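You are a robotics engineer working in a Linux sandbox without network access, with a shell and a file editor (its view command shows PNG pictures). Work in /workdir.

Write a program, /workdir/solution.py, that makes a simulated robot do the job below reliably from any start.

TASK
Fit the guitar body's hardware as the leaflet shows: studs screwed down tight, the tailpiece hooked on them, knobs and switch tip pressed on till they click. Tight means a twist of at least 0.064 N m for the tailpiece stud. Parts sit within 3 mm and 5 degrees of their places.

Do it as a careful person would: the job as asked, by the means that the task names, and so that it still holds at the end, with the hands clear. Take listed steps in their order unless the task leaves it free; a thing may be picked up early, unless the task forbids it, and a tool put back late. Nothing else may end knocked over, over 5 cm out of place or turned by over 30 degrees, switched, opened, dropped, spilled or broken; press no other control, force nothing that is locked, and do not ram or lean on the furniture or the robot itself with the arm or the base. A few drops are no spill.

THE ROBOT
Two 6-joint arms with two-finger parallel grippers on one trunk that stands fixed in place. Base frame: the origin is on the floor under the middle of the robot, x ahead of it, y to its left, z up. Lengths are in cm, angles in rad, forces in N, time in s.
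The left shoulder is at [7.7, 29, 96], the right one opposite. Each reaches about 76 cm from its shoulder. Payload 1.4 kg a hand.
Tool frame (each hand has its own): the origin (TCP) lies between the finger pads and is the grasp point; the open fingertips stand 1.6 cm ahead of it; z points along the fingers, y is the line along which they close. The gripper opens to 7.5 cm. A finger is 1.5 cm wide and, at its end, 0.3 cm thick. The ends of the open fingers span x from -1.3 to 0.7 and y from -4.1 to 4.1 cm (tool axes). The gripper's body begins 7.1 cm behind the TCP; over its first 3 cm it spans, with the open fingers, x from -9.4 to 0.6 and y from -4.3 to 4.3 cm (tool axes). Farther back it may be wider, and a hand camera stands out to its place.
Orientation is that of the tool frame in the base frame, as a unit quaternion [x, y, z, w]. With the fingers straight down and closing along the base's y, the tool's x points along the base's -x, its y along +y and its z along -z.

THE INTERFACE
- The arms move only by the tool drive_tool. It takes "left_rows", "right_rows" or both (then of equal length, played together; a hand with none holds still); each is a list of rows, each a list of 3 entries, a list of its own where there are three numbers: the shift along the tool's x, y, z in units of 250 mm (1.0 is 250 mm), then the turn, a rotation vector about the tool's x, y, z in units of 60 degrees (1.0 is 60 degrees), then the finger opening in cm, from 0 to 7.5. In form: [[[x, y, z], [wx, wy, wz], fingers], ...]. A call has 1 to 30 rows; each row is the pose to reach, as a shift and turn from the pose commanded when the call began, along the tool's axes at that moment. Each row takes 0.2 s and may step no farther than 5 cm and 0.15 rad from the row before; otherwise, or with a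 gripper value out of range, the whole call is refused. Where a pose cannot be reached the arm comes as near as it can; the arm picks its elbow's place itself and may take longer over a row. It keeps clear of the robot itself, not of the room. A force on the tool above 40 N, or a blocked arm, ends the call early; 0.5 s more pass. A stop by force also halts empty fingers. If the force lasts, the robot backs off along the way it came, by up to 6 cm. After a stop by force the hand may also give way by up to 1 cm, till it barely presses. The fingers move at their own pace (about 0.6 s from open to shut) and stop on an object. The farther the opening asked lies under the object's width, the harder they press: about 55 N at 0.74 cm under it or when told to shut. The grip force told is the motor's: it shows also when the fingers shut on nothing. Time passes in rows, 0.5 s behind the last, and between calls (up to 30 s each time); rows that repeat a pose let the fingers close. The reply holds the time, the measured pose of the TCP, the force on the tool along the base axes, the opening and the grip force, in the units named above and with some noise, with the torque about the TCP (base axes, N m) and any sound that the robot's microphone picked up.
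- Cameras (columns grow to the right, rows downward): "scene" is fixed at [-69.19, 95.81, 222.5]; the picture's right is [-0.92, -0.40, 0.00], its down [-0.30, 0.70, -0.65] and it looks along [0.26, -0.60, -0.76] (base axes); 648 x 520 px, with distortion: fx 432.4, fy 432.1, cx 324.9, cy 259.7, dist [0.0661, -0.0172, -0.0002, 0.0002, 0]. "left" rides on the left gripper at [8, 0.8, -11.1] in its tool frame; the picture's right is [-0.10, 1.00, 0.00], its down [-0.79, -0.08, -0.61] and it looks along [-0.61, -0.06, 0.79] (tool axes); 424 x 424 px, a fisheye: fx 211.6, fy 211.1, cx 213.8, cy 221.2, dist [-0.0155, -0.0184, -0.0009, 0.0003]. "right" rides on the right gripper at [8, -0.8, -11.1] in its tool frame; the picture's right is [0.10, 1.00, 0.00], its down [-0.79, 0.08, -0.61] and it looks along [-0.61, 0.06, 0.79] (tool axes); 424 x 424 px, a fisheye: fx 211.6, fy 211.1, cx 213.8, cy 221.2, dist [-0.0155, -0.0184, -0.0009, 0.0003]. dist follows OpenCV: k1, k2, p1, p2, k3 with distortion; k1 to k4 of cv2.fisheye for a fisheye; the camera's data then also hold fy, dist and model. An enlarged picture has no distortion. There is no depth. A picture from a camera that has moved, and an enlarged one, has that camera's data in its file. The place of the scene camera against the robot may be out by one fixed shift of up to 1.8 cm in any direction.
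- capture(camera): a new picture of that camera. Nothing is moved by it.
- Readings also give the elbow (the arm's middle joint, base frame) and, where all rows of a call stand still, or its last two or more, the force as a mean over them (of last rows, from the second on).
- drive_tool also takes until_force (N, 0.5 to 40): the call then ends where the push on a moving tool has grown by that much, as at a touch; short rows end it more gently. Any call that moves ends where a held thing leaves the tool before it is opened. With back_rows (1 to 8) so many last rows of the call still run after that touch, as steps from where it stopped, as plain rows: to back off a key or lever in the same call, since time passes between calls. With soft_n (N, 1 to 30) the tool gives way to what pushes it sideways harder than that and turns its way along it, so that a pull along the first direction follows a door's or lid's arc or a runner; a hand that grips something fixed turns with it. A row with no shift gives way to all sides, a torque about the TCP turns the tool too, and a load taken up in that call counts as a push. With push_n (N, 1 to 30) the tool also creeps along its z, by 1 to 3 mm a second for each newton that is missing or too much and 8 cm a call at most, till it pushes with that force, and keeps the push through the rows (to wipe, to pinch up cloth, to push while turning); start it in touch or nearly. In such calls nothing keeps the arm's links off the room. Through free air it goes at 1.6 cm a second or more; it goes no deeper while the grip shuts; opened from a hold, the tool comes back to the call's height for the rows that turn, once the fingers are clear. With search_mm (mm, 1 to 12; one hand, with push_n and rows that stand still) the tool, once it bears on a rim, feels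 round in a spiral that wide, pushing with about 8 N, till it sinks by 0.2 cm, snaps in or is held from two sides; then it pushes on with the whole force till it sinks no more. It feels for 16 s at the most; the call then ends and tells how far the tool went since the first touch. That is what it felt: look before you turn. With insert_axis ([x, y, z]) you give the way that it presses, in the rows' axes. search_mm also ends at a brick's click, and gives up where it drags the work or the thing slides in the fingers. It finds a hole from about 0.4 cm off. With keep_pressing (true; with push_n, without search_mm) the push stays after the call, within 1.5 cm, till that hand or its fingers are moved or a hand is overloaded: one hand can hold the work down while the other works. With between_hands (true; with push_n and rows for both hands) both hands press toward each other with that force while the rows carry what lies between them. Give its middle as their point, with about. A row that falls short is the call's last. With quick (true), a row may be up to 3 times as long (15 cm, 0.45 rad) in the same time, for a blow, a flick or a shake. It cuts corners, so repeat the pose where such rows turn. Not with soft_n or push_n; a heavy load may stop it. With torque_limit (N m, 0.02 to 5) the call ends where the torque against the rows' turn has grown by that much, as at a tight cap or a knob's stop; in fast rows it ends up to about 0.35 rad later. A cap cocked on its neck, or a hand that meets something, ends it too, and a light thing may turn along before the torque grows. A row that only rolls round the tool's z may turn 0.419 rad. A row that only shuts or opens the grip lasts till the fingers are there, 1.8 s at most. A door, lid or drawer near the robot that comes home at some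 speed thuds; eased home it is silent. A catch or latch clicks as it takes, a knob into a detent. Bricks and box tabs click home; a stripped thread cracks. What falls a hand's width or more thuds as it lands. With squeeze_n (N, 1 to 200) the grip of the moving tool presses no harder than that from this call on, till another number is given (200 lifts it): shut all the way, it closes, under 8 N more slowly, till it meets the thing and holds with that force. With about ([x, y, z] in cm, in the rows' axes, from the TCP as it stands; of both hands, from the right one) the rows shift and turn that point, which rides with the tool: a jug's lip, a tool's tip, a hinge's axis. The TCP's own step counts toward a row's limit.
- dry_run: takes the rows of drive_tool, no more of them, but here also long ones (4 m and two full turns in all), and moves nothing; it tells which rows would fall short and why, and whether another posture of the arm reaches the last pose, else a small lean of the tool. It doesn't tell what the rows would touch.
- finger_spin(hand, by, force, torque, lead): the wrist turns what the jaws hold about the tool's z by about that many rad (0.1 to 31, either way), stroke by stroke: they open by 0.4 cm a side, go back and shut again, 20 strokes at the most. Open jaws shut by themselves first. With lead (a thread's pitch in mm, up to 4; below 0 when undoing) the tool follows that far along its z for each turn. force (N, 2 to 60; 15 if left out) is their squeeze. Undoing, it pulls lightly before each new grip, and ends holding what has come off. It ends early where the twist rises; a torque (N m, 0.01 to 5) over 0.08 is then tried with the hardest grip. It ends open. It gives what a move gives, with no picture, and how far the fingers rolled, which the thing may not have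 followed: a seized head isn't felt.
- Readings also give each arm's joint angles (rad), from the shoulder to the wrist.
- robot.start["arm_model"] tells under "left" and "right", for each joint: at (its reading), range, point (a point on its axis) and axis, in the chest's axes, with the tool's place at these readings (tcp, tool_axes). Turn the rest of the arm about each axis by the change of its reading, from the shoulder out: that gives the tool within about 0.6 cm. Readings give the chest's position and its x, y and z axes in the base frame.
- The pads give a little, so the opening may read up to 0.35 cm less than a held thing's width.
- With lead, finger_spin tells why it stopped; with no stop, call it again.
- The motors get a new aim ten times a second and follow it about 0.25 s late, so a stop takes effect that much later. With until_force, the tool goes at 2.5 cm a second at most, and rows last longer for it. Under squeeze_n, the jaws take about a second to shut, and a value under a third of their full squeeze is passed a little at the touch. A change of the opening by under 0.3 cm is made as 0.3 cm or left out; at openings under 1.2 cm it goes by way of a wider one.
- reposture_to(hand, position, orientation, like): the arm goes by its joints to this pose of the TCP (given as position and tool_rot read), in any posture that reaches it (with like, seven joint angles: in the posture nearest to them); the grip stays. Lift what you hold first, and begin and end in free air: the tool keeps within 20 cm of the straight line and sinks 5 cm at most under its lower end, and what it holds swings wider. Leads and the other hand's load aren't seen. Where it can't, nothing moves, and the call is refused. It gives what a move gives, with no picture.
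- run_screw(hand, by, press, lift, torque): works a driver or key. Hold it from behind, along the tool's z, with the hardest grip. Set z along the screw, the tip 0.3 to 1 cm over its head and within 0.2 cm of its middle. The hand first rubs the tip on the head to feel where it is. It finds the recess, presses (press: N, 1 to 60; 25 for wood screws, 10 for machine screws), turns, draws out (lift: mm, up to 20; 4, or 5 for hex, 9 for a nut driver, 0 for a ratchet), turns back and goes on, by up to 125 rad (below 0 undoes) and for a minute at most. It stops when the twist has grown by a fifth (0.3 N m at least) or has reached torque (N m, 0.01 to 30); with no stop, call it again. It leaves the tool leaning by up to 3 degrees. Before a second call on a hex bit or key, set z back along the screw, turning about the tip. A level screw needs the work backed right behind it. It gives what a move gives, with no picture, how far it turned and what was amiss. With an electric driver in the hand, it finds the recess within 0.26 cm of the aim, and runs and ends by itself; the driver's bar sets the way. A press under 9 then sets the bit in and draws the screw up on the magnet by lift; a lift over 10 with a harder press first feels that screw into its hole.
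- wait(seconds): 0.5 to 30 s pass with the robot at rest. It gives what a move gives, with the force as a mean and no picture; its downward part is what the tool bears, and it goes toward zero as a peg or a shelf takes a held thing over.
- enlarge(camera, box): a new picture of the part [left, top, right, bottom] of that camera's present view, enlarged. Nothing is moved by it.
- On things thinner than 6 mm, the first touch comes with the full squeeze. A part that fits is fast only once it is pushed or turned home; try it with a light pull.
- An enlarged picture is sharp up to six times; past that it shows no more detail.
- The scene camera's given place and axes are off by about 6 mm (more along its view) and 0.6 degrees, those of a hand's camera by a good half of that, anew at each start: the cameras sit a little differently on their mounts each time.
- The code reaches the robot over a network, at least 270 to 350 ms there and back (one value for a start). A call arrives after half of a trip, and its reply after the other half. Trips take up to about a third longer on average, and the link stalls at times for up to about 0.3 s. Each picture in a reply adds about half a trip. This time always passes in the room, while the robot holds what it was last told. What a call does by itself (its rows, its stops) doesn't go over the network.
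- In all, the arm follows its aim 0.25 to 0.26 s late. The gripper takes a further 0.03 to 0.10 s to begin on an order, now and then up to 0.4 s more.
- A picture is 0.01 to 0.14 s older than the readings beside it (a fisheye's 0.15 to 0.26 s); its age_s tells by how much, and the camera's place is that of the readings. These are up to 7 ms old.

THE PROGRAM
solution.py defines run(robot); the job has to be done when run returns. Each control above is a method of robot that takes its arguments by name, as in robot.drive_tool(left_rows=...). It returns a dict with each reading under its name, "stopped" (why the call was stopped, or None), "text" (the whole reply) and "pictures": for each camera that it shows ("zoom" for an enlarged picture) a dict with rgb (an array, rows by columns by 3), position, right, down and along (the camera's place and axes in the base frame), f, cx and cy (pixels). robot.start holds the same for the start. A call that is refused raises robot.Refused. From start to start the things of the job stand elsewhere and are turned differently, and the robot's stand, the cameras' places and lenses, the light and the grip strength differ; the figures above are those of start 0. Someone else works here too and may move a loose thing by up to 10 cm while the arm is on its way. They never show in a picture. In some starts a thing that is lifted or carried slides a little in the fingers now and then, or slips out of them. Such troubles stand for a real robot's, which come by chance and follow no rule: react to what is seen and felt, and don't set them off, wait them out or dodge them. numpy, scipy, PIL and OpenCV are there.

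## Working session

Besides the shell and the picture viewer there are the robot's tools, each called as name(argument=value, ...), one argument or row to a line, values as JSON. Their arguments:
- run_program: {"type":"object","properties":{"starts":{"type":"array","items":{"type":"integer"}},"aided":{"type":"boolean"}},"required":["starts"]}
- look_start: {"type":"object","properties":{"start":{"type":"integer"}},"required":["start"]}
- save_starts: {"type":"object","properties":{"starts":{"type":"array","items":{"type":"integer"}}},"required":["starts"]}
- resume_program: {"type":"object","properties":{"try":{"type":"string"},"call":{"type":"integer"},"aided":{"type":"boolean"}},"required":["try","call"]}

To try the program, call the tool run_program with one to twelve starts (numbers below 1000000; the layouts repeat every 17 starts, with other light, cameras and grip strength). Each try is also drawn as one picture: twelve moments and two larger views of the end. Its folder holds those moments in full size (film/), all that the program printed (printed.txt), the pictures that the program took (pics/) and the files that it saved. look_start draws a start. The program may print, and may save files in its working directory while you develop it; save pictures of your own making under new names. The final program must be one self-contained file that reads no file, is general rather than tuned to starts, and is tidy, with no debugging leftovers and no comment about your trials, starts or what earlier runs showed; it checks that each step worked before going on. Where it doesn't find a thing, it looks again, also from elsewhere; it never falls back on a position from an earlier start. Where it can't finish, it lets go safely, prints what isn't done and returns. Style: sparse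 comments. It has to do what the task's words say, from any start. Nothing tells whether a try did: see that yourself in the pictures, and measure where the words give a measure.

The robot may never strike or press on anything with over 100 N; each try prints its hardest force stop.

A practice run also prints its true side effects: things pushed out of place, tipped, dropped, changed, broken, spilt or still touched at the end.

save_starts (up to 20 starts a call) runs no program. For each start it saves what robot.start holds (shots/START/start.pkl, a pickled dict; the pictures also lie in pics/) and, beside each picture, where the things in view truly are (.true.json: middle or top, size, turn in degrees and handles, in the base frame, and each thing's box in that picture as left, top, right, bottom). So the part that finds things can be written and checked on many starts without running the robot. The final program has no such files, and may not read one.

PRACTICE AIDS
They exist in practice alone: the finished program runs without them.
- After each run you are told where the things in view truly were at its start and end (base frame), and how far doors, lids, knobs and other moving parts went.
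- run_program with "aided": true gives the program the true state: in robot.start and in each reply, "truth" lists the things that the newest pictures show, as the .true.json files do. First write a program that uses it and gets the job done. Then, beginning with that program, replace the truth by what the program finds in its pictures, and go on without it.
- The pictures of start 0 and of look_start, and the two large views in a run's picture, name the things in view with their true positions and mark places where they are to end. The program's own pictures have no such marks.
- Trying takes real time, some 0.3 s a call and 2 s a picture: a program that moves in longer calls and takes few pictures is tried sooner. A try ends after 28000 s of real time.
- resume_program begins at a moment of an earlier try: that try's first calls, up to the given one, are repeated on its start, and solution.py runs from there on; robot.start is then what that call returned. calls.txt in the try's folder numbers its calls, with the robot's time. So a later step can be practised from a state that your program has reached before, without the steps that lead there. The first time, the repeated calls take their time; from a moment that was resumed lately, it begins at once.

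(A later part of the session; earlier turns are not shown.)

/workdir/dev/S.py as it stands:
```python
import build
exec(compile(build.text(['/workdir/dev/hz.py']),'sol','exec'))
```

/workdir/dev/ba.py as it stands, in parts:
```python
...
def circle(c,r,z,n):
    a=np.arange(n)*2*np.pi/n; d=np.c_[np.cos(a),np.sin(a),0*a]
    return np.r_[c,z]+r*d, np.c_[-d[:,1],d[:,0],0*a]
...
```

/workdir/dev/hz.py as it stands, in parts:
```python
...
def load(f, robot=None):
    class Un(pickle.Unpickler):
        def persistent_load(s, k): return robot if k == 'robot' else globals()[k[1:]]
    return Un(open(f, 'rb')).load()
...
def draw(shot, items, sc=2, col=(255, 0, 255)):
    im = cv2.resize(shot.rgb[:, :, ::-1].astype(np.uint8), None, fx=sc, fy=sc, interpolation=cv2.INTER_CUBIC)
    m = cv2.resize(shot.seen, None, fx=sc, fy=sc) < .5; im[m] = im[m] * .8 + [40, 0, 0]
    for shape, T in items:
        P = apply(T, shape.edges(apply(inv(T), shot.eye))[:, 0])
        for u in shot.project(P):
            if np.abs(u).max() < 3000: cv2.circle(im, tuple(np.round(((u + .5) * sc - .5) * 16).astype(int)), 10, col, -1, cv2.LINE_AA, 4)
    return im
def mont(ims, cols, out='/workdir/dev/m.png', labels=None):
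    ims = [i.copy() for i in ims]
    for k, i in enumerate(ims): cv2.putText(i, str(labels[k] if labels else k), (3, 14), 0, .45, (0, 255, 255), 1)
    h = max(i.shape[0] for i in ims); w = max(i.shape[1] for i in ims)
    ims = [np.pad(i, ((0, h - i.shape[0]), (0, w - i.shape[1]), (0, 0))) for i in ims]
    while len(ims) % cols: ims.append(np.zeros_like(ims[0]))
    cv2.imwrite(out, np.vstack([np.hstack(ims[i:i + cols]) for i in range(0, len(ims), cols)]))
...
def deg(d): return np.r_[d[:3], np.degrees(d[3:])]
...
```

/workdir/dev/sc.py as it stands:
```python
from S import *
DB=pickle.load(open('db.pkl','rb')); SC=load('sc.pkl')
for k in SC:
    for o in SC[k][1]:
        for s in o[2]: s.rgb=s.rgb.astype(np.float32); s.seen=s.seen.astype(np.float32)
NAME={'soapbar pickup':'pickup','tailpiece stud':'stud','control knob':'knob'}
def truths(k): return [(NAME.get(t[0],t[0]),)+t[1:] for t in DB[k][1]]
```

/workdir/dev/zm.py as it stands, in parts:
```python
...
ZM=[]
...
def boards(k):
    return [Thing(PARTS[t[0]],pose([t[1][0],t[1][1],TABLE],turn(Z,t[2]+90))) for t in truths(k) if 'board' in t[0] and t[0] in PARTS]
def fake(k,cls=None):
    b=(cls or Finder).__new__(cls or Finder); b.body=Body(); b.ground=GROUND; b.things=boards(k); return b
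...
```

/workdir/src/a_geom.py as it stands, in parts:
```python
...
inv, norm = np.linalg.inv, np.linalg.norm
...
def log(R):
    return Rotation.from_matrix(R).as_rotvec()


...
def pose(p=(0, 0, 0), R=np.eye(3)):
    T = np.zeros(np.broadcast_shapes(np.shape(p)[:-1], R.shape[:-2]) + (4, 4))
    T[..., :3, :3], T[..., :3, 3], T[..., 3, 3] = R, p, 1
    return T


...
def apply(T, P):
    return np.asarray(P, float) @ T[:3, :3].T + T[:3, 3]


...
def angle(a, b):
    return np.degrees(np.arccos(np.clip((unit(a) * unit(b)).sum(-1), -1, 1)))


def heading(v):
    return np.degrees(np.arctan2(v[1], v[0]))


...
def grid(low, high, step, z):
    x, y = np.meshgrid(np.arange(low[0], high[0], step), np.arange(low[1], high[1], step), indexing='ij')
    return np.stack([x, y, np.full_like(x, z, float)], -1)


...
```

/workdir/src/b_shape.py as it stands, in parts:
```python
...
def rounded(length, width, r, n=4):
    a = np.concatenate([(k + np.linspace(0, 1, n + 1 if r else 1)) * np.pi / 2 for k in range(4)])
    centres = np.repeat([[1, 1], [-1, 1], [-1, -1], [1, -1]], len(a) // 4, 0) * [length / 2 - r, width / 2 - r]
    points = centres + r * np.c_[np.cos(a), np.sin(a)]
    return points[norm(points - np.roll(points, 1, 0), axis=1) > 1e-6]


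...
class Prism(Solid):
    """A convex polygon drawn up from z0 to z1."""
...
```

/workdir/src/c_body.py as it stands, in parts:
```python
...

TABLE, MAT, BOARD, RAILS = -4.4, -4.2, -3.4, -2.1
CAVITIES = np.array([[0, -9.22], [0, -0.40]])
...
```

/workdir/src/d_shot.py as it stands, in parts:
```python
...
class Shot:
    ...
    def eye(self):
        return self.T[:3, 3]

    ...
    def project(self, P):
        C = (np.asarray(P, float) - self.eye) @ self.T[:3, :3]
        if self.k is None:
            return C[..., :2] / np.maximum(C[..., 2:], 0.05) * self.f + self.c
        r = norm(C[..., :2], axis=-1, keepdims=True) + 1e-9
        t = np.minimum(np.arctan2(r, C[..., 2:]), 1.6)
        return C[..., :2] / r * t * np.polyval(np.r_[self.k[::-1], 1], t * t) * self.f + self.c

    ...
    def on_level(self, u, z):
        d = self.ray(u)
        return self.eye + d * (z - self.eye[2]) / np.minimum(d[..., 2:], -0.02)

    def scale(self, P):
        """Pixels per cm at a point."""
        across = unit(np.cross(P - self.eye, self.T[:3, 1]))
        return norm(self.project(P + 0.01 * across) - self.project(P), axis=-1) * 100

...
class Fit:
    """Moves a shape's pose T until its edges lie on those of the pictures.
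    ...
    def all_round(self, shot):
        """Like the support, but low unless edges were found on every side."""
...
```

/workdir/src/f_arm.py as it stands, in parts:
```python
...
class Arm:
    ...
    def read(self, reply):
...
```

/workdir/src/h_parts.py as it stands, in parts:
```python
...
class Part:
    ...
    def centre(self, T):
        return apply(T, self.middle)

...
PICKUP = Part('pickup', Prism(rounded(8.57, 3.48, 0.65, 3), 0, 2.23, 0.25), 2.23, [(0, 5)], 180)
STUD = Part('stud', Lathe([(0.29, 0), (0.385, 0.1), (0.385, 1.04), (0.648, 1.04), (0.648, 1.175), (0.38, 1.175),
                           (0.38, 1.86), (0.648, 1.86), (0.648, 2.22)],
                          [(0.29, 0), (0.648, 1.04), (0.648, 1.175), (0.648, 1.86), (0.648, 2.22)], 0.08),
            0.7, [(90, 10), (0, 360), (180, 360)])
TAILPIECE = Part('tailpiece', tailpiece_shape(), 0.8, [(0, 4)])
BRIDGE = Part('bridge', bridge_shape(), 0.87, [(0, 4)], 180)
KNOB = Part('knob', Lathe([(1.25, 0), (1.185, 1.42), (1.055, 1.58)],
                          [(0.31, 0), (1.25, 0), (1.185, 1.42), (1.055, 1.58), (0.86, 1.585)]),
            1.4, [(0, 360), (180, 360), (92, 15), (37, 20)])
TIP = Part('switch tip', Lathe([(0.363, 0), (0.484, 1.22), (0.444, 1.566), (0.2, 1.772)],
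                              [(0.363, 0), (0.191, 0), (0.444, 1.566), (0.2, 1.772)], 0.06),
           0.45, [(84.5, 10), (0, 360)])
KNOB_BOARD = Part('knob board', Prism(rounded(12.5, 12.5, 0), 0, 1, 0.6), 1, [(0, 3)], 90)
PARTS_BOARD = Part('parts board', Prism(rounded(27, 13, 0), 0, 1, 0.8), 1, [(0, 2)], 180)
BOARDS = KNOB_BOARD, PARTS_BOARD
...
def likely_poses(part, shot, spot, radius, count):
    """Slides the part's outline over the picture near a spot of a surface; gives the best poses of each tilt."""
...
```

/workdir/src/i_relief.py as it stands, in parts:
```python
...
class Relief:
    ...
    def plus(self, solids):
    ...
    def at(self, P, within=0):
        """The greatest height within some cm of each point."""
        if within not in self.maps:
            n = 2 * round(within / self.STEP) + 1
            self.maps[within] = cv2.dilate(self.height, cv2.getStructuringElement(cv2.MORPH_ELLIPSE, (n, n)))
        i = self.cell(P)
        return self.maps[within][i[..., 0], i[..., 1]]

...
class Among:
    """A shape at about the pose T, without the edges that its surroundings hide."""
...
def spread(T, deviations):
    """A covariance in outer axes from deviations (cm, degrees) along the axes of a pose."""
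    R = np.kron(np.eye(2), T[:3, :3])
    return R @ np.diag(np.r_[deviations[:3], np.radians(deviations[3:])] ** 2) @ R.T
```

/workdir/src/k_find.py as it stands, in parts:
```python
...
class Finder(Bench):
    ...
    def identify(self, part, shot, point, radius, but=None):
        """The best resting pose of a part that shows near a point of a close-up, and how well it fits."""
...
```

```bash
cd /workdir/dev && cat > q9.py <<'E'
from sc import *
for k in range(17):
    print(k, DB[k][0])
    print('   ', '; '.join('%s (%.1f,%.1f,%.2f) y%d t%d'%(t[0].replace('switch ','').replace(' board','B'),*t[1],t[2],t[3]) for t in truths(k) if t[0] in ('pickup','stud','knob','switch tip','knob board','parts board','tailpiece','bridge')))
print(set(t[0] for k in range(17) for t in truths(k)))
E
python3 q9.py
```

```text
0 [49.5   3.05 78.4 ]
    pickup (9.4,-30.6,-3.30) y-95 t0; pickup (11.9,-36.4,-3.30) y89 t0; tailpiece (9.1,27.4,-1.40) y-89 t0; bridge (9.1,32.8,-1.50) y-89 t0; stud (-15.0,26.3,-3.80) y113 t90; knob (-4.1,-29.2,-2.60) y41 t0; knob (-10.0,-35.6,-2.60) y-110 t0; knobB (-10.1,-29.4,-3.60) y-99 t0; partsB (2.6,30.2,-3.30) y-89 t0; stud (-2.1,21.1,-3.80) y54 t90; knob (24.7,-27.2,-3.60) y-144 t0; tip (-8.8,-29.6,-3.00) y64 t85
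1 [34.5  -1.95 78.4 ]
    pickup (28.6,-22.7,-3.30) y21 t0; pickup (16.2,-25.2,-3.30) y137 t0; tailpiece (7.0,26.1,-1.40) y-90 t0; bridge (7.0,31.4,-1.50) y-90 t0; stud (-7.7,36.4,-3.80) y-17 t90; knob (-14.4,-27.8,-2.60) y-39 t0; knob (-4.5,-34.2,-3.00) y64 t40; knob (6.6,-26.7,-3.60) y-173 t0; partsB (0.5,28.9,-3.30) y-90 t0; knobB (-11.1,-27.4,-3.60) y-89 t0; stud (20.3,20.2,-3.80) y78 t90; tip (5.9,-20.9,-4.00) y96 t85
2 [39.5  -1.95 78.4 ]
    pickup (5.2,-26.8,-3.30) y-94 t0; pickup (8.5,-33.2,-3.30) y-94 t0; tailpiece (7.0,26.1,-1.40) y-90 t0; bridge (7.0,31.4,-1.50) y-90 t0; stud (-16.7,24.1,-3.80) y99 t90; stud (23.6,35.4,-3.80) y63 t90; knob (-17.9,-35.1,-3.60) y-108 t0; knob (-18.0,-26.2,-3.60) y9 t0; knob (-2.2,-43.8,-3.60) y35 t0; knobB (-8.0,-29.6,-3.60) y-90 t0; partsB (0.5,28.9,-3.30) y-90 t0; tip (16.8,-23.9,-4.00) y-161 t85
3 [34.5   3.05 78.4 ]
    pickup (4.0,-24.6,-3.30) y-47 t0; pickup (5.7,-32.4,-3.30) y94 t0; tailpiece (3.9,25.6,-1.40) y-87 t0; bridge (3.6,30.8,-1.50) y-87 t0; stud (15.4,25.4,-3.80) y-12 t90; knob (15.1,-39.4,-3.60) y-123 t0; knob (15.7,-32.5,-3.60) y76 t0; knob (17.2,-22.2,-3.60) y104 t0; tip (2.1,-37.2,-4.00) y-30 t85; partsB (-2.8,27.9,-3.30) y-87 t0; knobB (-8.0,-29.6,-3.60) y-90 t0; stud (17.9,13.2,-3.80) y-98 t90
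4 [39.5  13.05 78.4 ]
    pickup (9.5,-25.2,-3.30) y-64 t0; pickup (4.3,-36.7,-3.30) y-70 t0; tailpiece (4.1,27.7,-1.40) y-89 t0; bridge (4.1,33.0,-1.50) y-89 t0; knob (13.8,-39.2,-3.60) y36 t0; knob (1.3,-26.0,-3.60) y20 t0; knob (-11.5,-33.8,-2.60) y164 t0; tip (-9.6,-22.0,-4.00) y-101 t85; knobB (-10.4,-31.7,-3.60) y-104 t0; partsB (-2.4,30.4,-3.30) y-89 t0; stud (21.3,24.2,-3.80) y-43 t90; stud (8.2,21.2,-3.80) y124 t90
5 [39.5   8.05 78.4 ]
    pickup (8.1,-33.2,-3.30) y29 t0; pickup (17.9,-36.4,-3.30) y-42 t0; tailpiece (7.7,24.9,-1.40) y-90 t0; bridge (7.7,30.2,-1.50) y-90 t0; stud (-10.1,37.5,-3.80) y0 t90; knob (-12.7,-36.5,-3.10) y-173 t33; knob (3.6,-23.2,-3.60) y59 t0; knob (-4.4,-41.8,-3.60) y88 t0; tip (-11.5,-41.8,-4.00) y-87 t85; knobB (-9.1,-28.9,-3.60) y-84 t0; partsB (1.2,27.7,-3.30) y-90 t0; stud (21.7,20.4,-3.80) y-89 t90
6 [44.5  13.05 78.4 ]
    pickup (16.1,-23.8,-3.30) y-96 t0; pickup (4.2,-26.1,-3.30) y44 t0; tailpiece (9.3,26.3,-1.40) y-90 t0; bridge (9.3,31.7,-1.50) y-90 t0; stud (-15.7,31.7,-3.80) y27 t90; knob (12.6,-34.0,-3.60) y-115 t0; knob (-18.2,-26.4,-3.60) y-99 t0; knob (-13.7,-40.7,-3.60) y-28 t0; partsB (2.8,29.2,-3.30) y-90 t0; knobB (-8.0,-29.6,-3.60) y-90 t0; stud (18.2,14.4,-3.80) y57 t90; tip (-2.3,-46.0,-4.00) y-1 t85
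7 [49.5   3.05 78.4 ]
    pickup (4.2,-23.2,-3.30) y-81 t0; pickup (14.5,-28.8,-3.30) y-36 t0; tailpiece (7.0,26.1,-1.40) y-90 t0; bridge (7.0,31.4,-1.50) y-90 t0; stud (-18.0,32.6,-3.80) y-41 t90; stud (-17.0,23.3,-3.80) y38 t90; knob (-7.4,-39.8,-2.60) y175 t0; knob (-16.9,-29.6,-2.60) y-108 t0; knob (8.1,-38.4,-3.60) y18 t0; tip (-14.1,-19.9,-3.80) y-149 t82; knobB (-12.1,-33.2,-3.60) y-99 t0; partsB (0.5,28.9,-3.30) y-90 t0
8 [34.5  -6.95 78.4 ]
    pickup (11.4,-23.1,-3.30) y-84 t0; pickup (15.5,-34.5,-3.30) y-29 t0; tailpiece (10.6,24.9,-1.40) y-90 t0; bridge (10.6,30.2,-1.50) y-90 t0; stud (-13.4,27.1,-3.80) y104 t90; stud (11.9,37.1,-3.80) y26 t90; knob (-4.4,-34.8,-2.60) y125 t0; knob (-8.9,-40.8,-3.60) y162 t0; knob (2.0,-32.9,-3.60) y-110 t0; tip (-11.6,-38.0,-4.00) y82 t85; knobB (-10.8,-30.7,-3.60) y-83 t0; partsB (4.1,27.8,-3.30) y-90 t0
9 [49.5   8.05 78.4 ]
    pickup (24.2,-26.2,-3.30) y108 t0; pickup (4.2,-27.7,-3.30) y35 t0; tailpiece (7.0,26.1,-1.40) y-90 t0; bridge (7.0,31.4,-1.50) y-90 t0; stud (17.3,28.7,-3.80) y111 t90; stud (-17.9,26.1,-3.80) y-104 t90; knob (-6.6,-26.4,-2.60) y88 t0; knob (18.7,-34.0,-3.60) y-36 t0; knob (-10.5,-28.4,-2.60) y28 t0; knobB (-10.7,-29.6,-3.60) y-62 t0; partsB (0.5,28.9,-3.30) y-90 t0; tip (1.8,-38.5,-4.00) y127 t85
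10 [39.5  13.05 78.4 ]
    pickup (10.6,-25.1,-3.30) y-92 t0; pickup (-8.4,-40.7,-3.30) y-101 t0; tailpiece (6.8,24.6,-1.40) y-90 t0; bridge (6.8,29.8,-1.50) y-90 t0; stud (-16.9,27.1,-3.80) y81 t90; stud (19.7,24.3,-3.80) y-149 t90; knob (18.8,-31.1,-3.60) y60 t0; knob (12.6,-32.9,-3.60) y102 t0; knob (-3.5,-30.4,-2.60) y-18 t0; tip (-16.4,-31.2,-4.00) y131 t85; partsB (0.3,27.4,-3.30) y-90 t0; knobB (-2.3,-29.1,-3.60) y-86 t0
11 [34.5   8.05 78.4 ]
    pickup (21.0,-25.8,-3.30) y6 t0; pickup (3.2,-32.2,-3.30) y-178 t0; tailpiece (7.0,26.1,-1.40) y-90 t0; bridge (7.0,31.4,-1.50) y-90 t0; stud (16.2,26.7,-3.80) y44 t90; stud (-16.7,23.1,-3.80) y106 t90; knob (-10.1,-22.4,-2.60) y-116 t0; knob (15.3,-24.1,-3.60) y-32 t0; knob (10.6,-35.2,-3.60) y-1 t0; tip (-10.0,-36.8,-4.00) y-142 t85; knobB (-8.1,-27.2,-3.60) y-91 t0; partsB (0.5,28.9,-3.30) y-90 t0
12 [49.5   3.05 78.4 ]
    pickup (16.0,-28.6,-3.30) y90 t0; pickup (5.3,-33.1,-3.30) y-91 t0; tailpiece (7.0,26.1,-1.40) y-90 t0; bridge (7.0,31.4,-1.50) y-90 t0; stud (-16.1,27.2,-3.80) y-94 t90; knob (2.6,-26.9,-3.60) y74 t0; knob (-17.6,-28.4,-3.20) y104 t91; knob (-11.0,-37.3,-3.60) y-47 t0; knobB (-10.0,-27.7,-3.60) y-86 t0; partsB (0.5,28.9,-3.30) y-90 t0; stud (-0.1,37.6,-3.80) y-159 t90; tip (24.6,-35.5,-4.00) y43 t85
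13 [34.5  13.05 78.4 ]
    pickup (18.1,-10.5,-3.30) y179 t0; pickup (13.1,-27.6,-3.30) y106 t0; tailpiece (6.2,25.2,-1.40) y-88 t0; bridge (6.0,30.4,-1.50) y-88 t0; stud (-13.2,37.3,-3.80) y-8 t90; knob (1.2,-36.8,-2.60) y49 t0; knob (-15.6,-31.9,-3.60) y164 t180; knob (17.7,-38.4,-3.60) y-4 t0; tip (-10.1,-39.8,-4.00) y-166 t85; knobB (-5.0,-31.4,-3.60) y-82 t0; partsB (-0.4,27.7,-3.30) y-88 t0; stud (18.1,19.9,-3.80) y51 t90
14 [44.5  -1.95 78.4 ]
    pickup (9.5,-38.8,-3.30) y111 t0; pickup (8.2,-29.9,-3.30) y-56 t0; tailpiece (7.0,26.1,-1.40) y-90 t0; bridge (7.0,31.4,-1.50) y-90 t0; stud (-18.1,34.0,-3.80) y119 t90; stud (-1.0,21.4,-3.80) y142 t90; knob (-12.0,-40.4,-3.60) y25 t0; knob (-9.3,-29.2,-2.60) y-93 t0; knob (17.8,-27.2,-3.60) y-158 t0; tip (-16.5,-31.4,-4.00) y-116 t85; knobB (-6.3,-28.2,-3.60) y-79 t0; partsB (0.5,28.9,-3.30) y-90 t0
15 [44.5  13.05 78.4 ]
    pickup (9.2,-25.1,-3.30) y-55 t0; pickup (21.5,-26.5,-3.30) y-34 t0; tailpiece (7.0,26.1,-1.40) y-90 t0; bridge (7.0,31.4,-1.50) y-90 t0; stud (-17.5,26.8,-3.80) y-24 t90; stud (-3.6,21.2,-3.80) y144 t90; knob (-3.1,-24.1,-2.60) y-73 t0; knob (-1.3,-40.4,-3.60) y136 t0; knob (1.4,-34.0,-3.60) y-176 t0; knobB (-8.0,-29.6,-3.60) y-90 t0; partsB (0.5,28.9,-3.30) y-90 t0; tip (8.4,-35.5,-4.00) y149 t85
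16 [39.5   3.05 78.4 ]
    pickup (8.8,-27.9,-3.30) y-83 t0; pickup (11.1,-36.4,-3.30) y39 t0; tailpiece (6.3,24.9,-1.40) y-89 t0; bridge (6.1,30.3,-1.50) y-89 t0; stud (6.6,37.5,-3.80) y38 t90; stud (-18.5,15.4,-3.80) y176 t90; knob (19.4,-26.9,-3.60) y-48 t0; knob (-8.0,-26.8,-3.00) y-41 t34; knob (1.4,-38.2,-3.60) y59 t0; knobB (-10.4,-33.6,-3.60) y-119 t0; partsB (-0.3,27.6,-3.30) y-89 t0; tip (3.3,-25.9,-4.00) y102 t85
{'tailpiece', 'knob board', 'stud', 'knob', 'switch tip', 'leaflet', 'purple power plug', 'parts board', 'bridge', 'guitar body', 'machine head', 'orange patch plug', 'bass ukulele neck', 'pickup', 'pedalboard'}
```

View /workdir/start0/pics/000_scene.png

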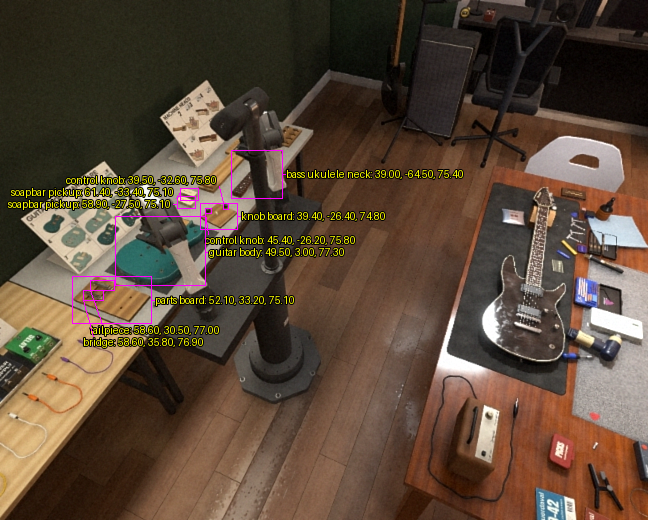

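```bash
cd /workdir/dev && cat > q10.py <<'E'
from zm import *
import time
out={}
for k,n,sc,c,s,z,t in ZM:
    if n=='speck': continue
    b=fake(k); row=[]
    t0=time.time()
    for p in ((PICKUP,) if n=='pickup' else (TAILPIECE,BRIDGE)):
        v,T=b.identify(p,z,c,1.5)
        if T is None: row.append('-'); continue
        e=''
        if t and t[0]==p.name: e='(%.2f,%d,z%.1f)'%(norm((p.centre(T)-t[1])[:2]),(heading(T[:3,0])-t[2]-90+180)%360-180,T[2,3])
        row.append('%.0f%s'%(v*100,e))
    out.setdefault((n=='pickup',t[0] if t else None),[]).append('%d:'%k+'/'.join(row))
print(time.time()-t0)
for k,v in out.items(): print(k,' '.join(v))
E
time python3 q10.py
```

```text
0.13513541221618652
(False, None) 1:18/16 1:21/27 1:14/16 1:16/11 1:17/14 1:14/16 1:18/15 5:15/14 5:14/15 5:3/6 5:8/14 5:10/16 5:9/14 5:15/10 7:-/11 7:11/15 7:7/14 7:8/12 7:9/15 7:-/6 7:3/3 7:21/27 12:13/11 12:11/12 12:13/13 12:15/11 12:16/12 12:13/22 12:14/20 13:19/23 13:21/27 13:14/15 13:5/11 13:10/13 13:9/11 13:14/15 14:12/14 14:2/7 14:6/16 14:-/13 14:14/17 14:18/18 14:6/6 16:14/15 16:10/14 16:2/6 16:0/2 16:17/15 16:13/17 16:22/18
(False, 'tailpiece') 1:55(0.16,0,z-2.1)/16 5:55(0.09,0,z-2.0)/17 7:62(0.18,0,z-2.1)/29 12:55(0.20,0,z-2.0)/19 13:40(0.32,0,z-3.3)/26 14:43(0.21,0,z-2.1)/21 16:55(0.18,0,z-2.0)/16
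(False, 'bridge') 1:23/63(0.16,0,z-2.1) 5:27/69(0.19,0,z-2.1) 12:23/69(0.21,0,z-2.1) 13:29/68(0.23,0,z-2.1) 14:28/66(0.24,0,z-2.1) 16:19/79(0.17,0,z-2.1)
(True, None) 1:15 1:11 1:13 1:23 1:14 1:12 1:14 5:14 5:6 5:14 5:16 5:19 5:0 5:15 7:6 7:19 7:19 7:9 7:16 12:36 12:17 12:12 13:5 13:6 13:14 13:21 13:16 13:10 13:15 13:15 14:14 14:11 14:21 14:8 14:16 14:23 16:16 16:9 16:8 16:14 16:20
(True, 'pickup') 1:74(0.15,-179,z-4.3) 1:63(0.32,0,z-4.3) 5:70(0.11,0,z-4.3) 5:70(0.23,0,z-4.4) 7:75(0.10,179,z-4.3) 7:76(0.21,0,z-4.4) 12:68(0.10,179,z-4.3) 12:75(0.05,-179,z-4.3) 13:76(0.07,-179,z-4.3) 14:69(0.37,-179,z-4.3) 14:76(0.28,0,z-4.3) 16:53(0.10,0,z-4.3) 16:57(0.09,0,z-4.3)
real	1m34.224s
user	1m32.133s
sys	0m1.624s
```

```bash
cd /workdir && cat > src/k_find.py <<'E'
# ---------------------------------------------------------------- finding the parts

def looseness(T, shift, degrees):
    """How far a resting part may be from its pose T, along and about x, y and z."""
    lean = 5 if 12 < angle(T[:3, 2], Z) < 75 else 0.5
    return [shift, shift, 0.03, lean, lean, degrees]


def looks_like(part, T, shot):
    """Tells the small parts apart by their shades, taken against what lies round them."""
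    hull = cv2.convexHull(np.round(shot.project(apply(T, part.shape.points))).astype(np.int32))
    mask, n = cv2.fillConvexPoly(np.zeros(shot.seen.shape, np.uint8), hull, 1), 2 * int(0.15 * shot.scale(part.centre(T))) + 1
    inner, near, far = [m * shot.seen > 0.5 for m in (cv2.erode(mask, np.ones((n, n))), cv2.dilate(mask, np.ones((n, n))),
                                                     cv2.dilate(mask, np.ones((4 * n, 4 * n))))]
    if min(inner.sum(), (far & ~near).sum()) < 8:
        return False
    light = np.log(shot.rgb.mean(2) + 20)
    dark, bright = np.percentile(light[inner], [12, 88]) - np.median(light[far & ~near])
    return {STUD: bright - dark > 0.4 and dark < -0.2, KNOB: dark < -0.35, TIP: dark > -0.2 and bright - dark < 0.45}.get(part, True)


class Finder(Bench):
    def floor(self):
        """The surfaces that a part can rest on."""
        return self.ground.plus([thing.points for thing in self.things if thing.part in BOARDS])

    def refit(self, part, T, shots, prior, relief, reach=0.4):
        return Fit(Among(part.shape, T, relief), T, shots, prior, np.geomspace(reach, 0.05, 5), part.centre(T))

    def matches(self, part, shot, point, radius, count=4, but=None):
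        """Resting poses of a part that would show near a point in a picture, the best fitting first."""
        floor, relief, guesses, found = self.floor(), self.relief(but), [], []
        for z in (TABLE,) if part in BOARDS else (TABLE, BOARD, 0) + (RAILS,) * (part in (TAILPIECE, BRIDGE)):
            spot = shot.on_level(shot.project(point), z + part.brow) - part.brow * Z
            levels = floor.at(grid(spot - radius - 0.5, spot + radius + 0.5, 0.4, 0))
            if (abs(levels - (BOARD if z == RAILS else z)) < 0.3).any():
                guesses += likely_poses(part, shot, spot, radius, count)
        for T in guesses:
            centre, z = part.centre(T), part.floor(T)
            under = floor.at(centre, 0.3)
            if abs(under - z) < 0.3:
                T = pose((shot.eye - centre) * (under - z) / (shot.eye - centre)[2]) @ T
            fit = self.refit(part, T, [shot], spread(np.eye(4), looseness(T, 0.2, 8)), relief)
            points = apply(fit.T, (part.shape.points - part.middle) * [0.8, 0.8, 1] + part.middle)
            sunk = (floor.at(points) - points[:, 2]).max() > 0.3
            if looseness(T, 0, 0)[3] > 1:
                afloat = floor.at(centre, 1.5) < z + 0.3
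            elif part in (TAILPIECE, BRIDGE) and abs(under - BOARD) < 0.1:
                afloat = abs(z - RAILS) > 0.1
            else:
                afloat = z > under + 0.3
            found.append((fit.all_round(shot) - 0.15 * sunk - 0.1 * afloat, fit.T))
        return sorted(found, key=lambda f: -f[0])
E
cd dev && cat > q11.py <<'E'
from zm import *
import time,sys
out={}
for k in sorted(SC):
    b=fake(k); TR=truths(k)
    for side,p,shots in SC[k][1]:
        s=shots[0]
        for part in ((PICKUP,KNOB_BOARD) if side=='right' else (TAILPIECE,BRIDGE,PARTS_BOARD)):
            b.things=[] if part in BOARDS else boards(k)
            t0=time.time(); M=b.matches(part,s,p,13,4); dt=time.time()-t0
            f=0
            for v,T in M:
                c=part.centre(T); d,t=min(((norm((t[1]-c)[:2]),t) for t in TR if t[0]==part.name),key=lambda x:x[0])
                if d<1.2: key=(k,tuple(t[1])); o=out.setdefault(part.name,[{},[],[]]); o[0][key]=max(o[0].get(key,0),v)
                elif d>3 and not any(norm((t[1]-c)[:2])<3 for t in TR if t[0] in('tailpiece','bridge')): f=max(f,v)
            o=out.setdefault(part.name,[{},[],[]]); o[1].append(f); o[2].append(dt)
for n,o in out.items(): print(n,len(o[0]),'true',np.round(sorted(o[0].values()),2)[:14],'false',np.round(sorted(o[1])[::-1],2)[:14],'median',np.round(np.median(o[1]),2),'t',np.mean(o[2]))
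E
time python3 q11.py
```

```text
Traceback (most recent call last):
  File "/workdir/dev/q11.py", line 6, in <module>
    for side,p,shots in SC[k][1]:
        ^^^^^^^^^^^^
ValueError: too many values to unpack (expected 3)

real	0m3.531s
user	0m1.786s
sys	0m1.669s
```

```bash
cd /workdir/dev && cat e30.py; python3 -c "
from sc import *
print([type(x) for x in SC[0][1][0]], SC[0][1][0][:2], SC[0][1][0][3:], SC[0][0])"
```

```text
@guarded
def run(robot):
    b=Bench(Tap(robot)); t0=time.time(); out=[]; NOTES['sight']=lambda a,f,s: print('%.2f'%f.support,end=' '); NOTES['fingers']=lambda a,f,s: print('F%.2f'%f.support,end=' '); seen={}
    for A,spots in ((b.left,((-10,28),(5,28),(19,25))),(b.right,((-10,-33),(6,-33),(21,-29)))):
        b.use(A)
        for x,y in spots:
            p=np.array([x,y,TABLE])
            try: H=b.viewpoint(A,p,27,8); b.travel(A,H)
            except Trouble as e: print('TROUBLE',e); continue
            s=b.view(A,(p,28)); out.append((A.side,p,s,b.sighted,b.robot.truth))
            show('%d,%d'%(x,y),s[0],[(b.body,np.eye(4))]); show('z',s[1],[(b.body,np.eye(4))])
    for o in out:
        for s in o[2]: s.rgb=s.rgb.astype(np.float16); s.seen=s.seen.astype(np.uint8)
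    dump((robot.start['truth'],out),'scan.pkl'); checkpoint(b,'scan'); LOG.clear(); print('real',time.time()-t0)
[<class 'str'>, <class 'numpy.ndarray'>, <class 'list'>, <class 'numpy.bool'>] ('left', array([-10. ,  28. ,  -4.4])) (np.True_,) /workdir/runs/032_start0
```

```bash
cd /workdir/dev && sed -i 's/for side,p,shots in/for side,p,shots,_ in/' q11.py && time timeout 560 python3 q11.py
```

```text
tailpiece 17 true [0.5  0.53 0.55 0.56 0.58 0.58 0.6  0.6  0.61 0.61 0.63 0.64 0.65 0.65] false [0.29 0.24 0.23 0.23 0.21 0.21 0.21 0.21 0.21 0.2  0.2  0.2  0.19 0.19] median 0.15 t 2.8972926280077766
bridge 17 true [0.5  0.52 0.52 0.53 0.54 0.55 0.58 0.58 0.59 0.6  0.61 0.61 0.62 0.64] false [0.3  0.3  0.29 0.28 0.28 0.28 0.27 0.27 0.26 0.26 0.25 0.25 0.25 0.25] median 0.2 t 1.00135464294284
parts board 17 true [0.26 0.29 0.31 0.32 0.34 0.35 0.36 0.36 0.37 0.37 0.38 0.39 0.39 0.39] false [0.54 0.39 0.38 0.32 0.31 0.31 0.31 0.29 0.28 0.28 0.28 0.27 0.27 0.27] median 0.22 t 0.21827083007962095
pickup 33 true [0.39 0.53 0.59 0.59 0.6  0.61 0.63 0.65 0.66 0.67 0.67 0.68 0.68 0.68] false [0.41 0.38 0.36 0.32 0.31 0.3  0.29 0.29 0.29 0.28 0.28 0.28 0.28 0.27] median 0.22 t 0.3000933002023136
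knob board 17 true [0.36 0.63 0.65 0.69 0.74 0.75 0.78 0.79 0.8  0.81 0.83 0.84 0.86 0.87] false [0.35 0.35 0.31 0.3  0.3  0.28 0.28 0.25 0.23 0.22 0.22 0.22 0.21 0.2 ] median 0.17 t 0.1220550537109375
real	3m54.746s
user	3m51.283s
sys	0m1.511s
```

```bash
cd /workdir/dev && cat > q12.py <<'E'
from zm import *
ims=[];lab=[]
for k in (0,3,5,8,13,16):
    b=fake(k); b.things=[]
    for side,p,shots,_ in SC[k][1][:2]:
        s=shots[0]; M=b.matches(PARTS_BOARD,s,p,13,4)
        ims.append(draw(s,[(PARTS_BOARD.shape,M[0][1])],1)[:330]); lab.append('%d %.2f %.2f'%(k,M[0][0],M[1][0]))
mont(ims,4,labels=lab)
E
python3 q12.py
```

```text
(no output)
```

View /workdir/dev/m.png

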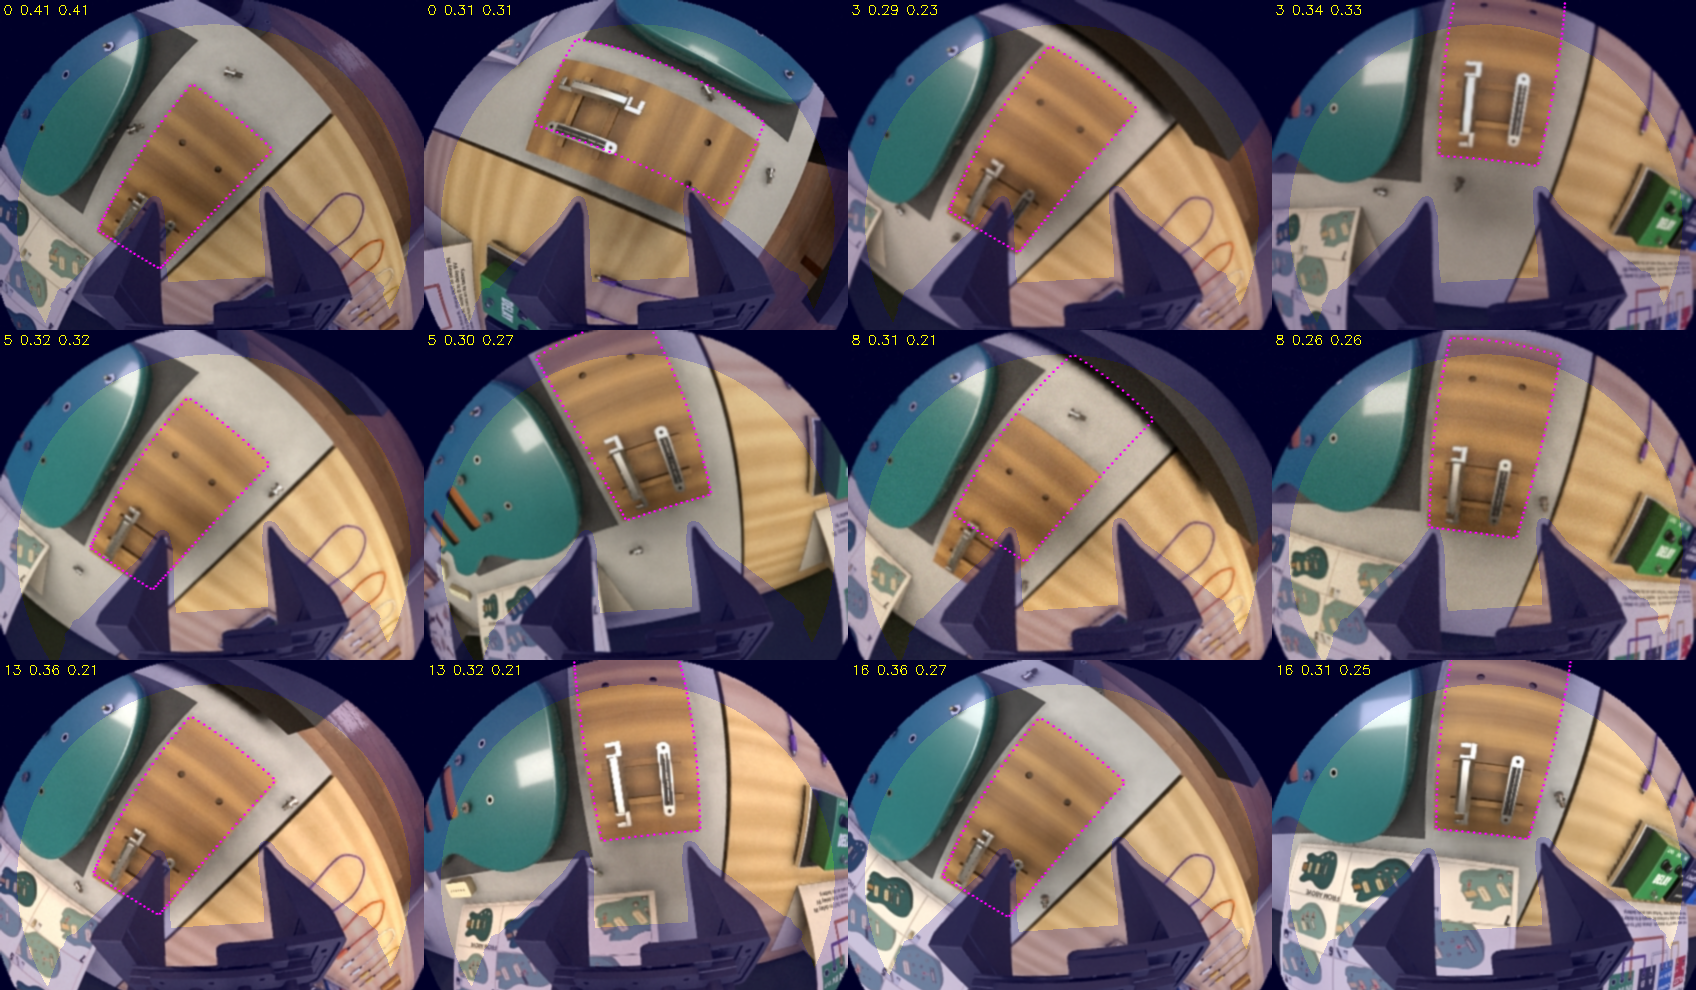

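```bash
cd /workdir && python3 - <<'E'
import json,glob
for f in sorted(glob.glob('shots/*/pics/*scene.true.json'))[:17]:
    J=json.load(open(f)); J=J if isinstance(J,list) else J.get('things',J)
    print(f.split('/')[1],[(t['name'][:5],t['size'],t.get('yaw')) for t in J if 'board' in t['name'] and 'pedal' not in t['name']])
E
cd dev && cat > q12.py <<'E'
from zm import *
for L,W in ((27,13),(26.5,12.5),(26,12),(27,12),(27,12.5),(26,12.5)):
  sh=Prism(rounded(L,W,0),0,1,.8); r=[]
  for k in range(17):
    T=[t.T for t in boards(k) if t.part is PARTS_BOARD][0]
    for side,p,shots,_ in SC[k][1][:2]:
        f=Fit(sh,T,shots[:1],spread(np.eye(4),[.3,.3,.03,.3,.3,2]),np.geomspace(.8,.05,6)); r.append(f.all_round(shots[0]))
  print(L,W,np.round(np.mean(r),2),np.round(min(r),2))
E
python3 q12.py
```

```text
0 [('knob ', [12.5, 12.5, 1.7], -99.0), ('parts', [13.0, 27.0, 2.3], -89.0)]
1 [('knob ', [12.5, 12.5, 1.7], -89.0), ('parts', [13.0, 27.0, 2.3], -90.0)]
10 [('parts', [13.0, 27.0, 2.3], -90.0), ('knob ', [12.5, 12.5, 1.7], -86.0)]
11 [('knob ', [12.5, 12.5, 1.7], -91.0), ('parts', [13.0, 27.0, 2.3], -90.0)]
12 [('knob ', [12.5, 12.5, 1.7], -86.0), ('parts', [13.0, 27.0, 2.3], -90.0)]
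13 [('knob ', [12.5, 12.5, 1.7], -82.0), ('parts', [13.0, 27.0, 2.3], -88.0)]
14 [('knob ', [12.5, 12.5, 1.7], -79.0), ('parts', [13.0, 27.0, 2.3], -90.0)]
15 [('knob ', [12.5, 12.5, 1.7], -90.0), ('parts', [13.0, 27.0, 2.3], -90.0)]
16 [('knob ', [12.5, 12.5, 1.7], -119.0), ('parts', [13.0, 27.0, 2.3], -89.0)]
2 [('knob ', [12.5, 12.5, 1.7], -90.0), ('parts', [13.0, 27.0, 2.3], -90.0)]
3 [('knob ', [12.5, 12.5, 1.7], -90.0), ('parts', [13.0, 27.0, 2.3], -87.0)]
4 [('parts', [13.0, 27.0, 2.3], -89.0), ('knob ', [12.5, 12.5, 1.7], -104.0)]
5 [('knob ', [12.5, 12.5, 1.7], -84.0), ('parts', [13.0, 27.0, 2.3], -90.0)]
6 [('parts', [13.0, 27.0, 2.3], -90.0), ('knob ', [12.5, 12.5, 1.7], -90.0)]
7 [('knob ', [12.5, 12.5, 1.7], -99.0), ('parts', [13.0, 27.0, 2.3], -90.0)]
8 [('knob ', [12.5, 12.5, 1.7], -83.0), ('parts', [13.0, 27.0, 2.3], -90.0)]
9 [('knob ', [12.5, 12.5, 1.7], -62.0), ('parts', [13.0, 27.0, 2.3], -90.0)]
27 13 0.33 0.24
26.5 12.5 0.3 0.22
26 12 0.29 0.23
27 12 0.29 0.22
27 12.5 0.29 0.22
26 12.5 0.29 0.23
```

```bash
cd /workdir/dev && cat > q12.py <<'E'
from zm import *
ims=[]
for k in (5,13):
    T=[t.T for t in boards(k) if t.part is PARTS_BOARD][0]
    s=SC[k][1][0][2][0]
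    f=Fit(PARTS_BOARD.shape,T,[s],spread(np.eye(4),[.3,.3,.03,.3,.3,2]),np.geomspace(.8,.05,6))
    im=draw(s,[],4)
    for h in f.hits: cv2.circle(im,tuple(np.round((s.project(h[1:])+.5)*4).astype(int)),2,(0,255,0) if h[0]>.5 else (0,0,255),-1)
    ims.append(im[250:1100,320:1150]); print(f.support,f.all_round(s),deg(f.x))
mont(ims,2)
E
python3 q12.py
```

```text
0.5107705700634282 0.34955652217830147 [-0.014  0.066  0.014  0.01  -0.006  0.328]
0.4158580409432007 0.3444802385460511 [-0.111  0.233  0.037  0.114  0.149 -0.871]
```

View /workdir/dev/m.png

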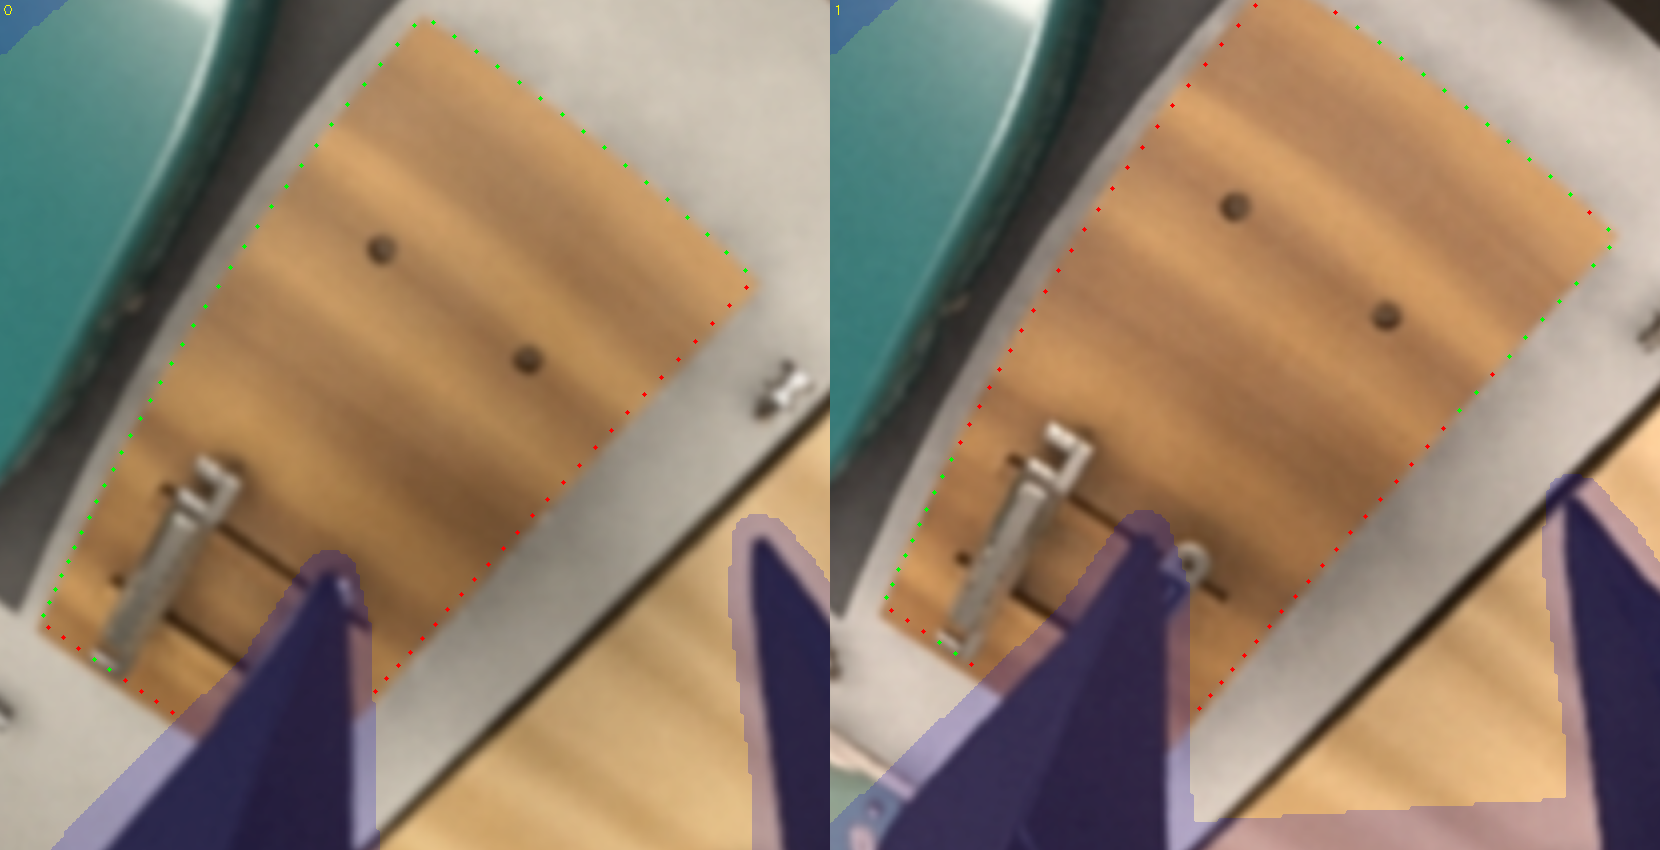

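```bash
cd /workdir/dev && cat > q12.py <<'E'
from zm import *
for part,(L,W),sl in ((PARTS_BOARD,(27,13),slice(0,2)),(KNOB_BOARD,(12.5,12.5),slice(3,5))):
 for h in (.8,1,1.2,1.4,1.6,1.8,2,2.2):
  sh=Prism(rounded(L,W,0),0,h,.8); r=[]
  for k in range(17):
    T=[t.T for t in boards(k) if t.part is part][0]
    for side,p,shots,_ in SC[k][1][sl]:
        f=Fit(sh,T,shots[:1],spread(np.eye(4),[.3,.3,.01,.1,.1,2]),np.geomspace(.8,.05,6)); r.append(f.all_round(shots[0]))
  print(part.name,h,np.round(np.mean(r),2),np.round(min(r),2))
E
python3 q12.py
```

```text
parts board 0.8 0.3 0.2
parts board 1 0.33 0.23
parts board 1.2 0.42 0.32
parts board 1.4 0.66 0.5
parts board 1.6 0.79 0.47
parts board 1.8 0.56 0.3
parts board 2 0.37 0.28
parts board 2.2 0.3 0.22
knob board 0.8 0.57 0.31
knob board 1 0.75 0.5
knob board 1.2 0.7 0.6
knob board 1.4 0.49 0.34
knob board 1.6 0.35 0.25
knob board 1.8 0.29 0.2
knob board 2 0.28 0.19
knob board 2.2 0.28 0.15
```

```bash
cd /workdir && python3 - <<'E'
import re
p='src/h_parts.py'; s=open(p).read()
s=s.replace("Prism(rounded(27, 13, 0), 0, 1, 0.8), 1, [(0, 2)], 180)","Prism(rounded(27, 13, 0), 0, 1.58, 0.8), 1.58, [(0, 2)], 180)")
open(p,'w').write(s)
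p='src/c_body.py'; s=open(p).read()
s=s.replace("TABLE, MAT, BOARD, RAILS = -4.4, -4.2, -3.4, -2.1","TABLE, MAT, RAILS = -4.4, -4.2, -2.1")
open(p,'w').write(s)
p='src/k_find.py'; s=open(p).read()
a=s.index("        floor, relief, guesses, found ="); b=s.index("        for T in guesses:")
s=s[:a]+'''        floor, relief, guesses, found = self.floor(), self.relief(but), [], []
        railed = part in (TAILPIECE, BRIDGE)
        for z in (TABLE,) if part in BOARDS else (TABLE, TABLE + KNOB_BOARD.brow, TABLE + PARTS_BOARD.brow, 0):
            for top in (z, RAILS) if railed and z == TABLE + PARTS_BOARD.brow else (z,):
                spot = shot.on_level(shot.project(point), top + part.brow) - part.brow * Z
                if (abs(floor.at(grid(spot - radius - 0.5, spot + radius + 0.5, 0.4, 0)) - z) < 0.25).any():
                    guesses += likely_poses(part, shot, spot, radius, count)
'''+s[b:]
s=s.replace("elif part in (TAILPIECE, BRIDGE) and abs(under - BOARD) < 0.1:","elif railed and abs(under - TABLE - PARTS_BOARD.brow) < 0.1:")
open(p,'w').write(s)
E
cd dev && sed -i "s/for part in ((PICKUP,KNOB_BOARD) if side=='right' else (TAILPIECE,BRIDGE,PARTS_BOARD))/for part in (KNOB_BOARD,PARTS_BOARD)/" q11.py && time python3 q11.py
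```

```text
knob board 17 true [0.36 0.63 0.65 0.69 0.74 0.75 0.78 0.79 0.8  0.81 0.83 0.84 0.86 0.87] false [0.5  0.4  0.35 0.35 0.32 0.31 0.3  0.3  0.3  0.29 0.29 0.28 0.28 0.26] median 0.17 t 0.1141129311393289
parts board 17 true [0.78 0.78 0.78 0.79 0.8  0.84 0.84 0.84 0.85 0.86 0.86 0.86 0.87 0.87] false [0.66 0.62 0.53 0.51 0.5  0.48 0.48 0.46 0.44 0.43 0.42 0.41 0.4  0.4 ] median 0.21 t 0.2038124495861577
real	0m35.110s
user	0m33.780s
sys	0m1.293s
```

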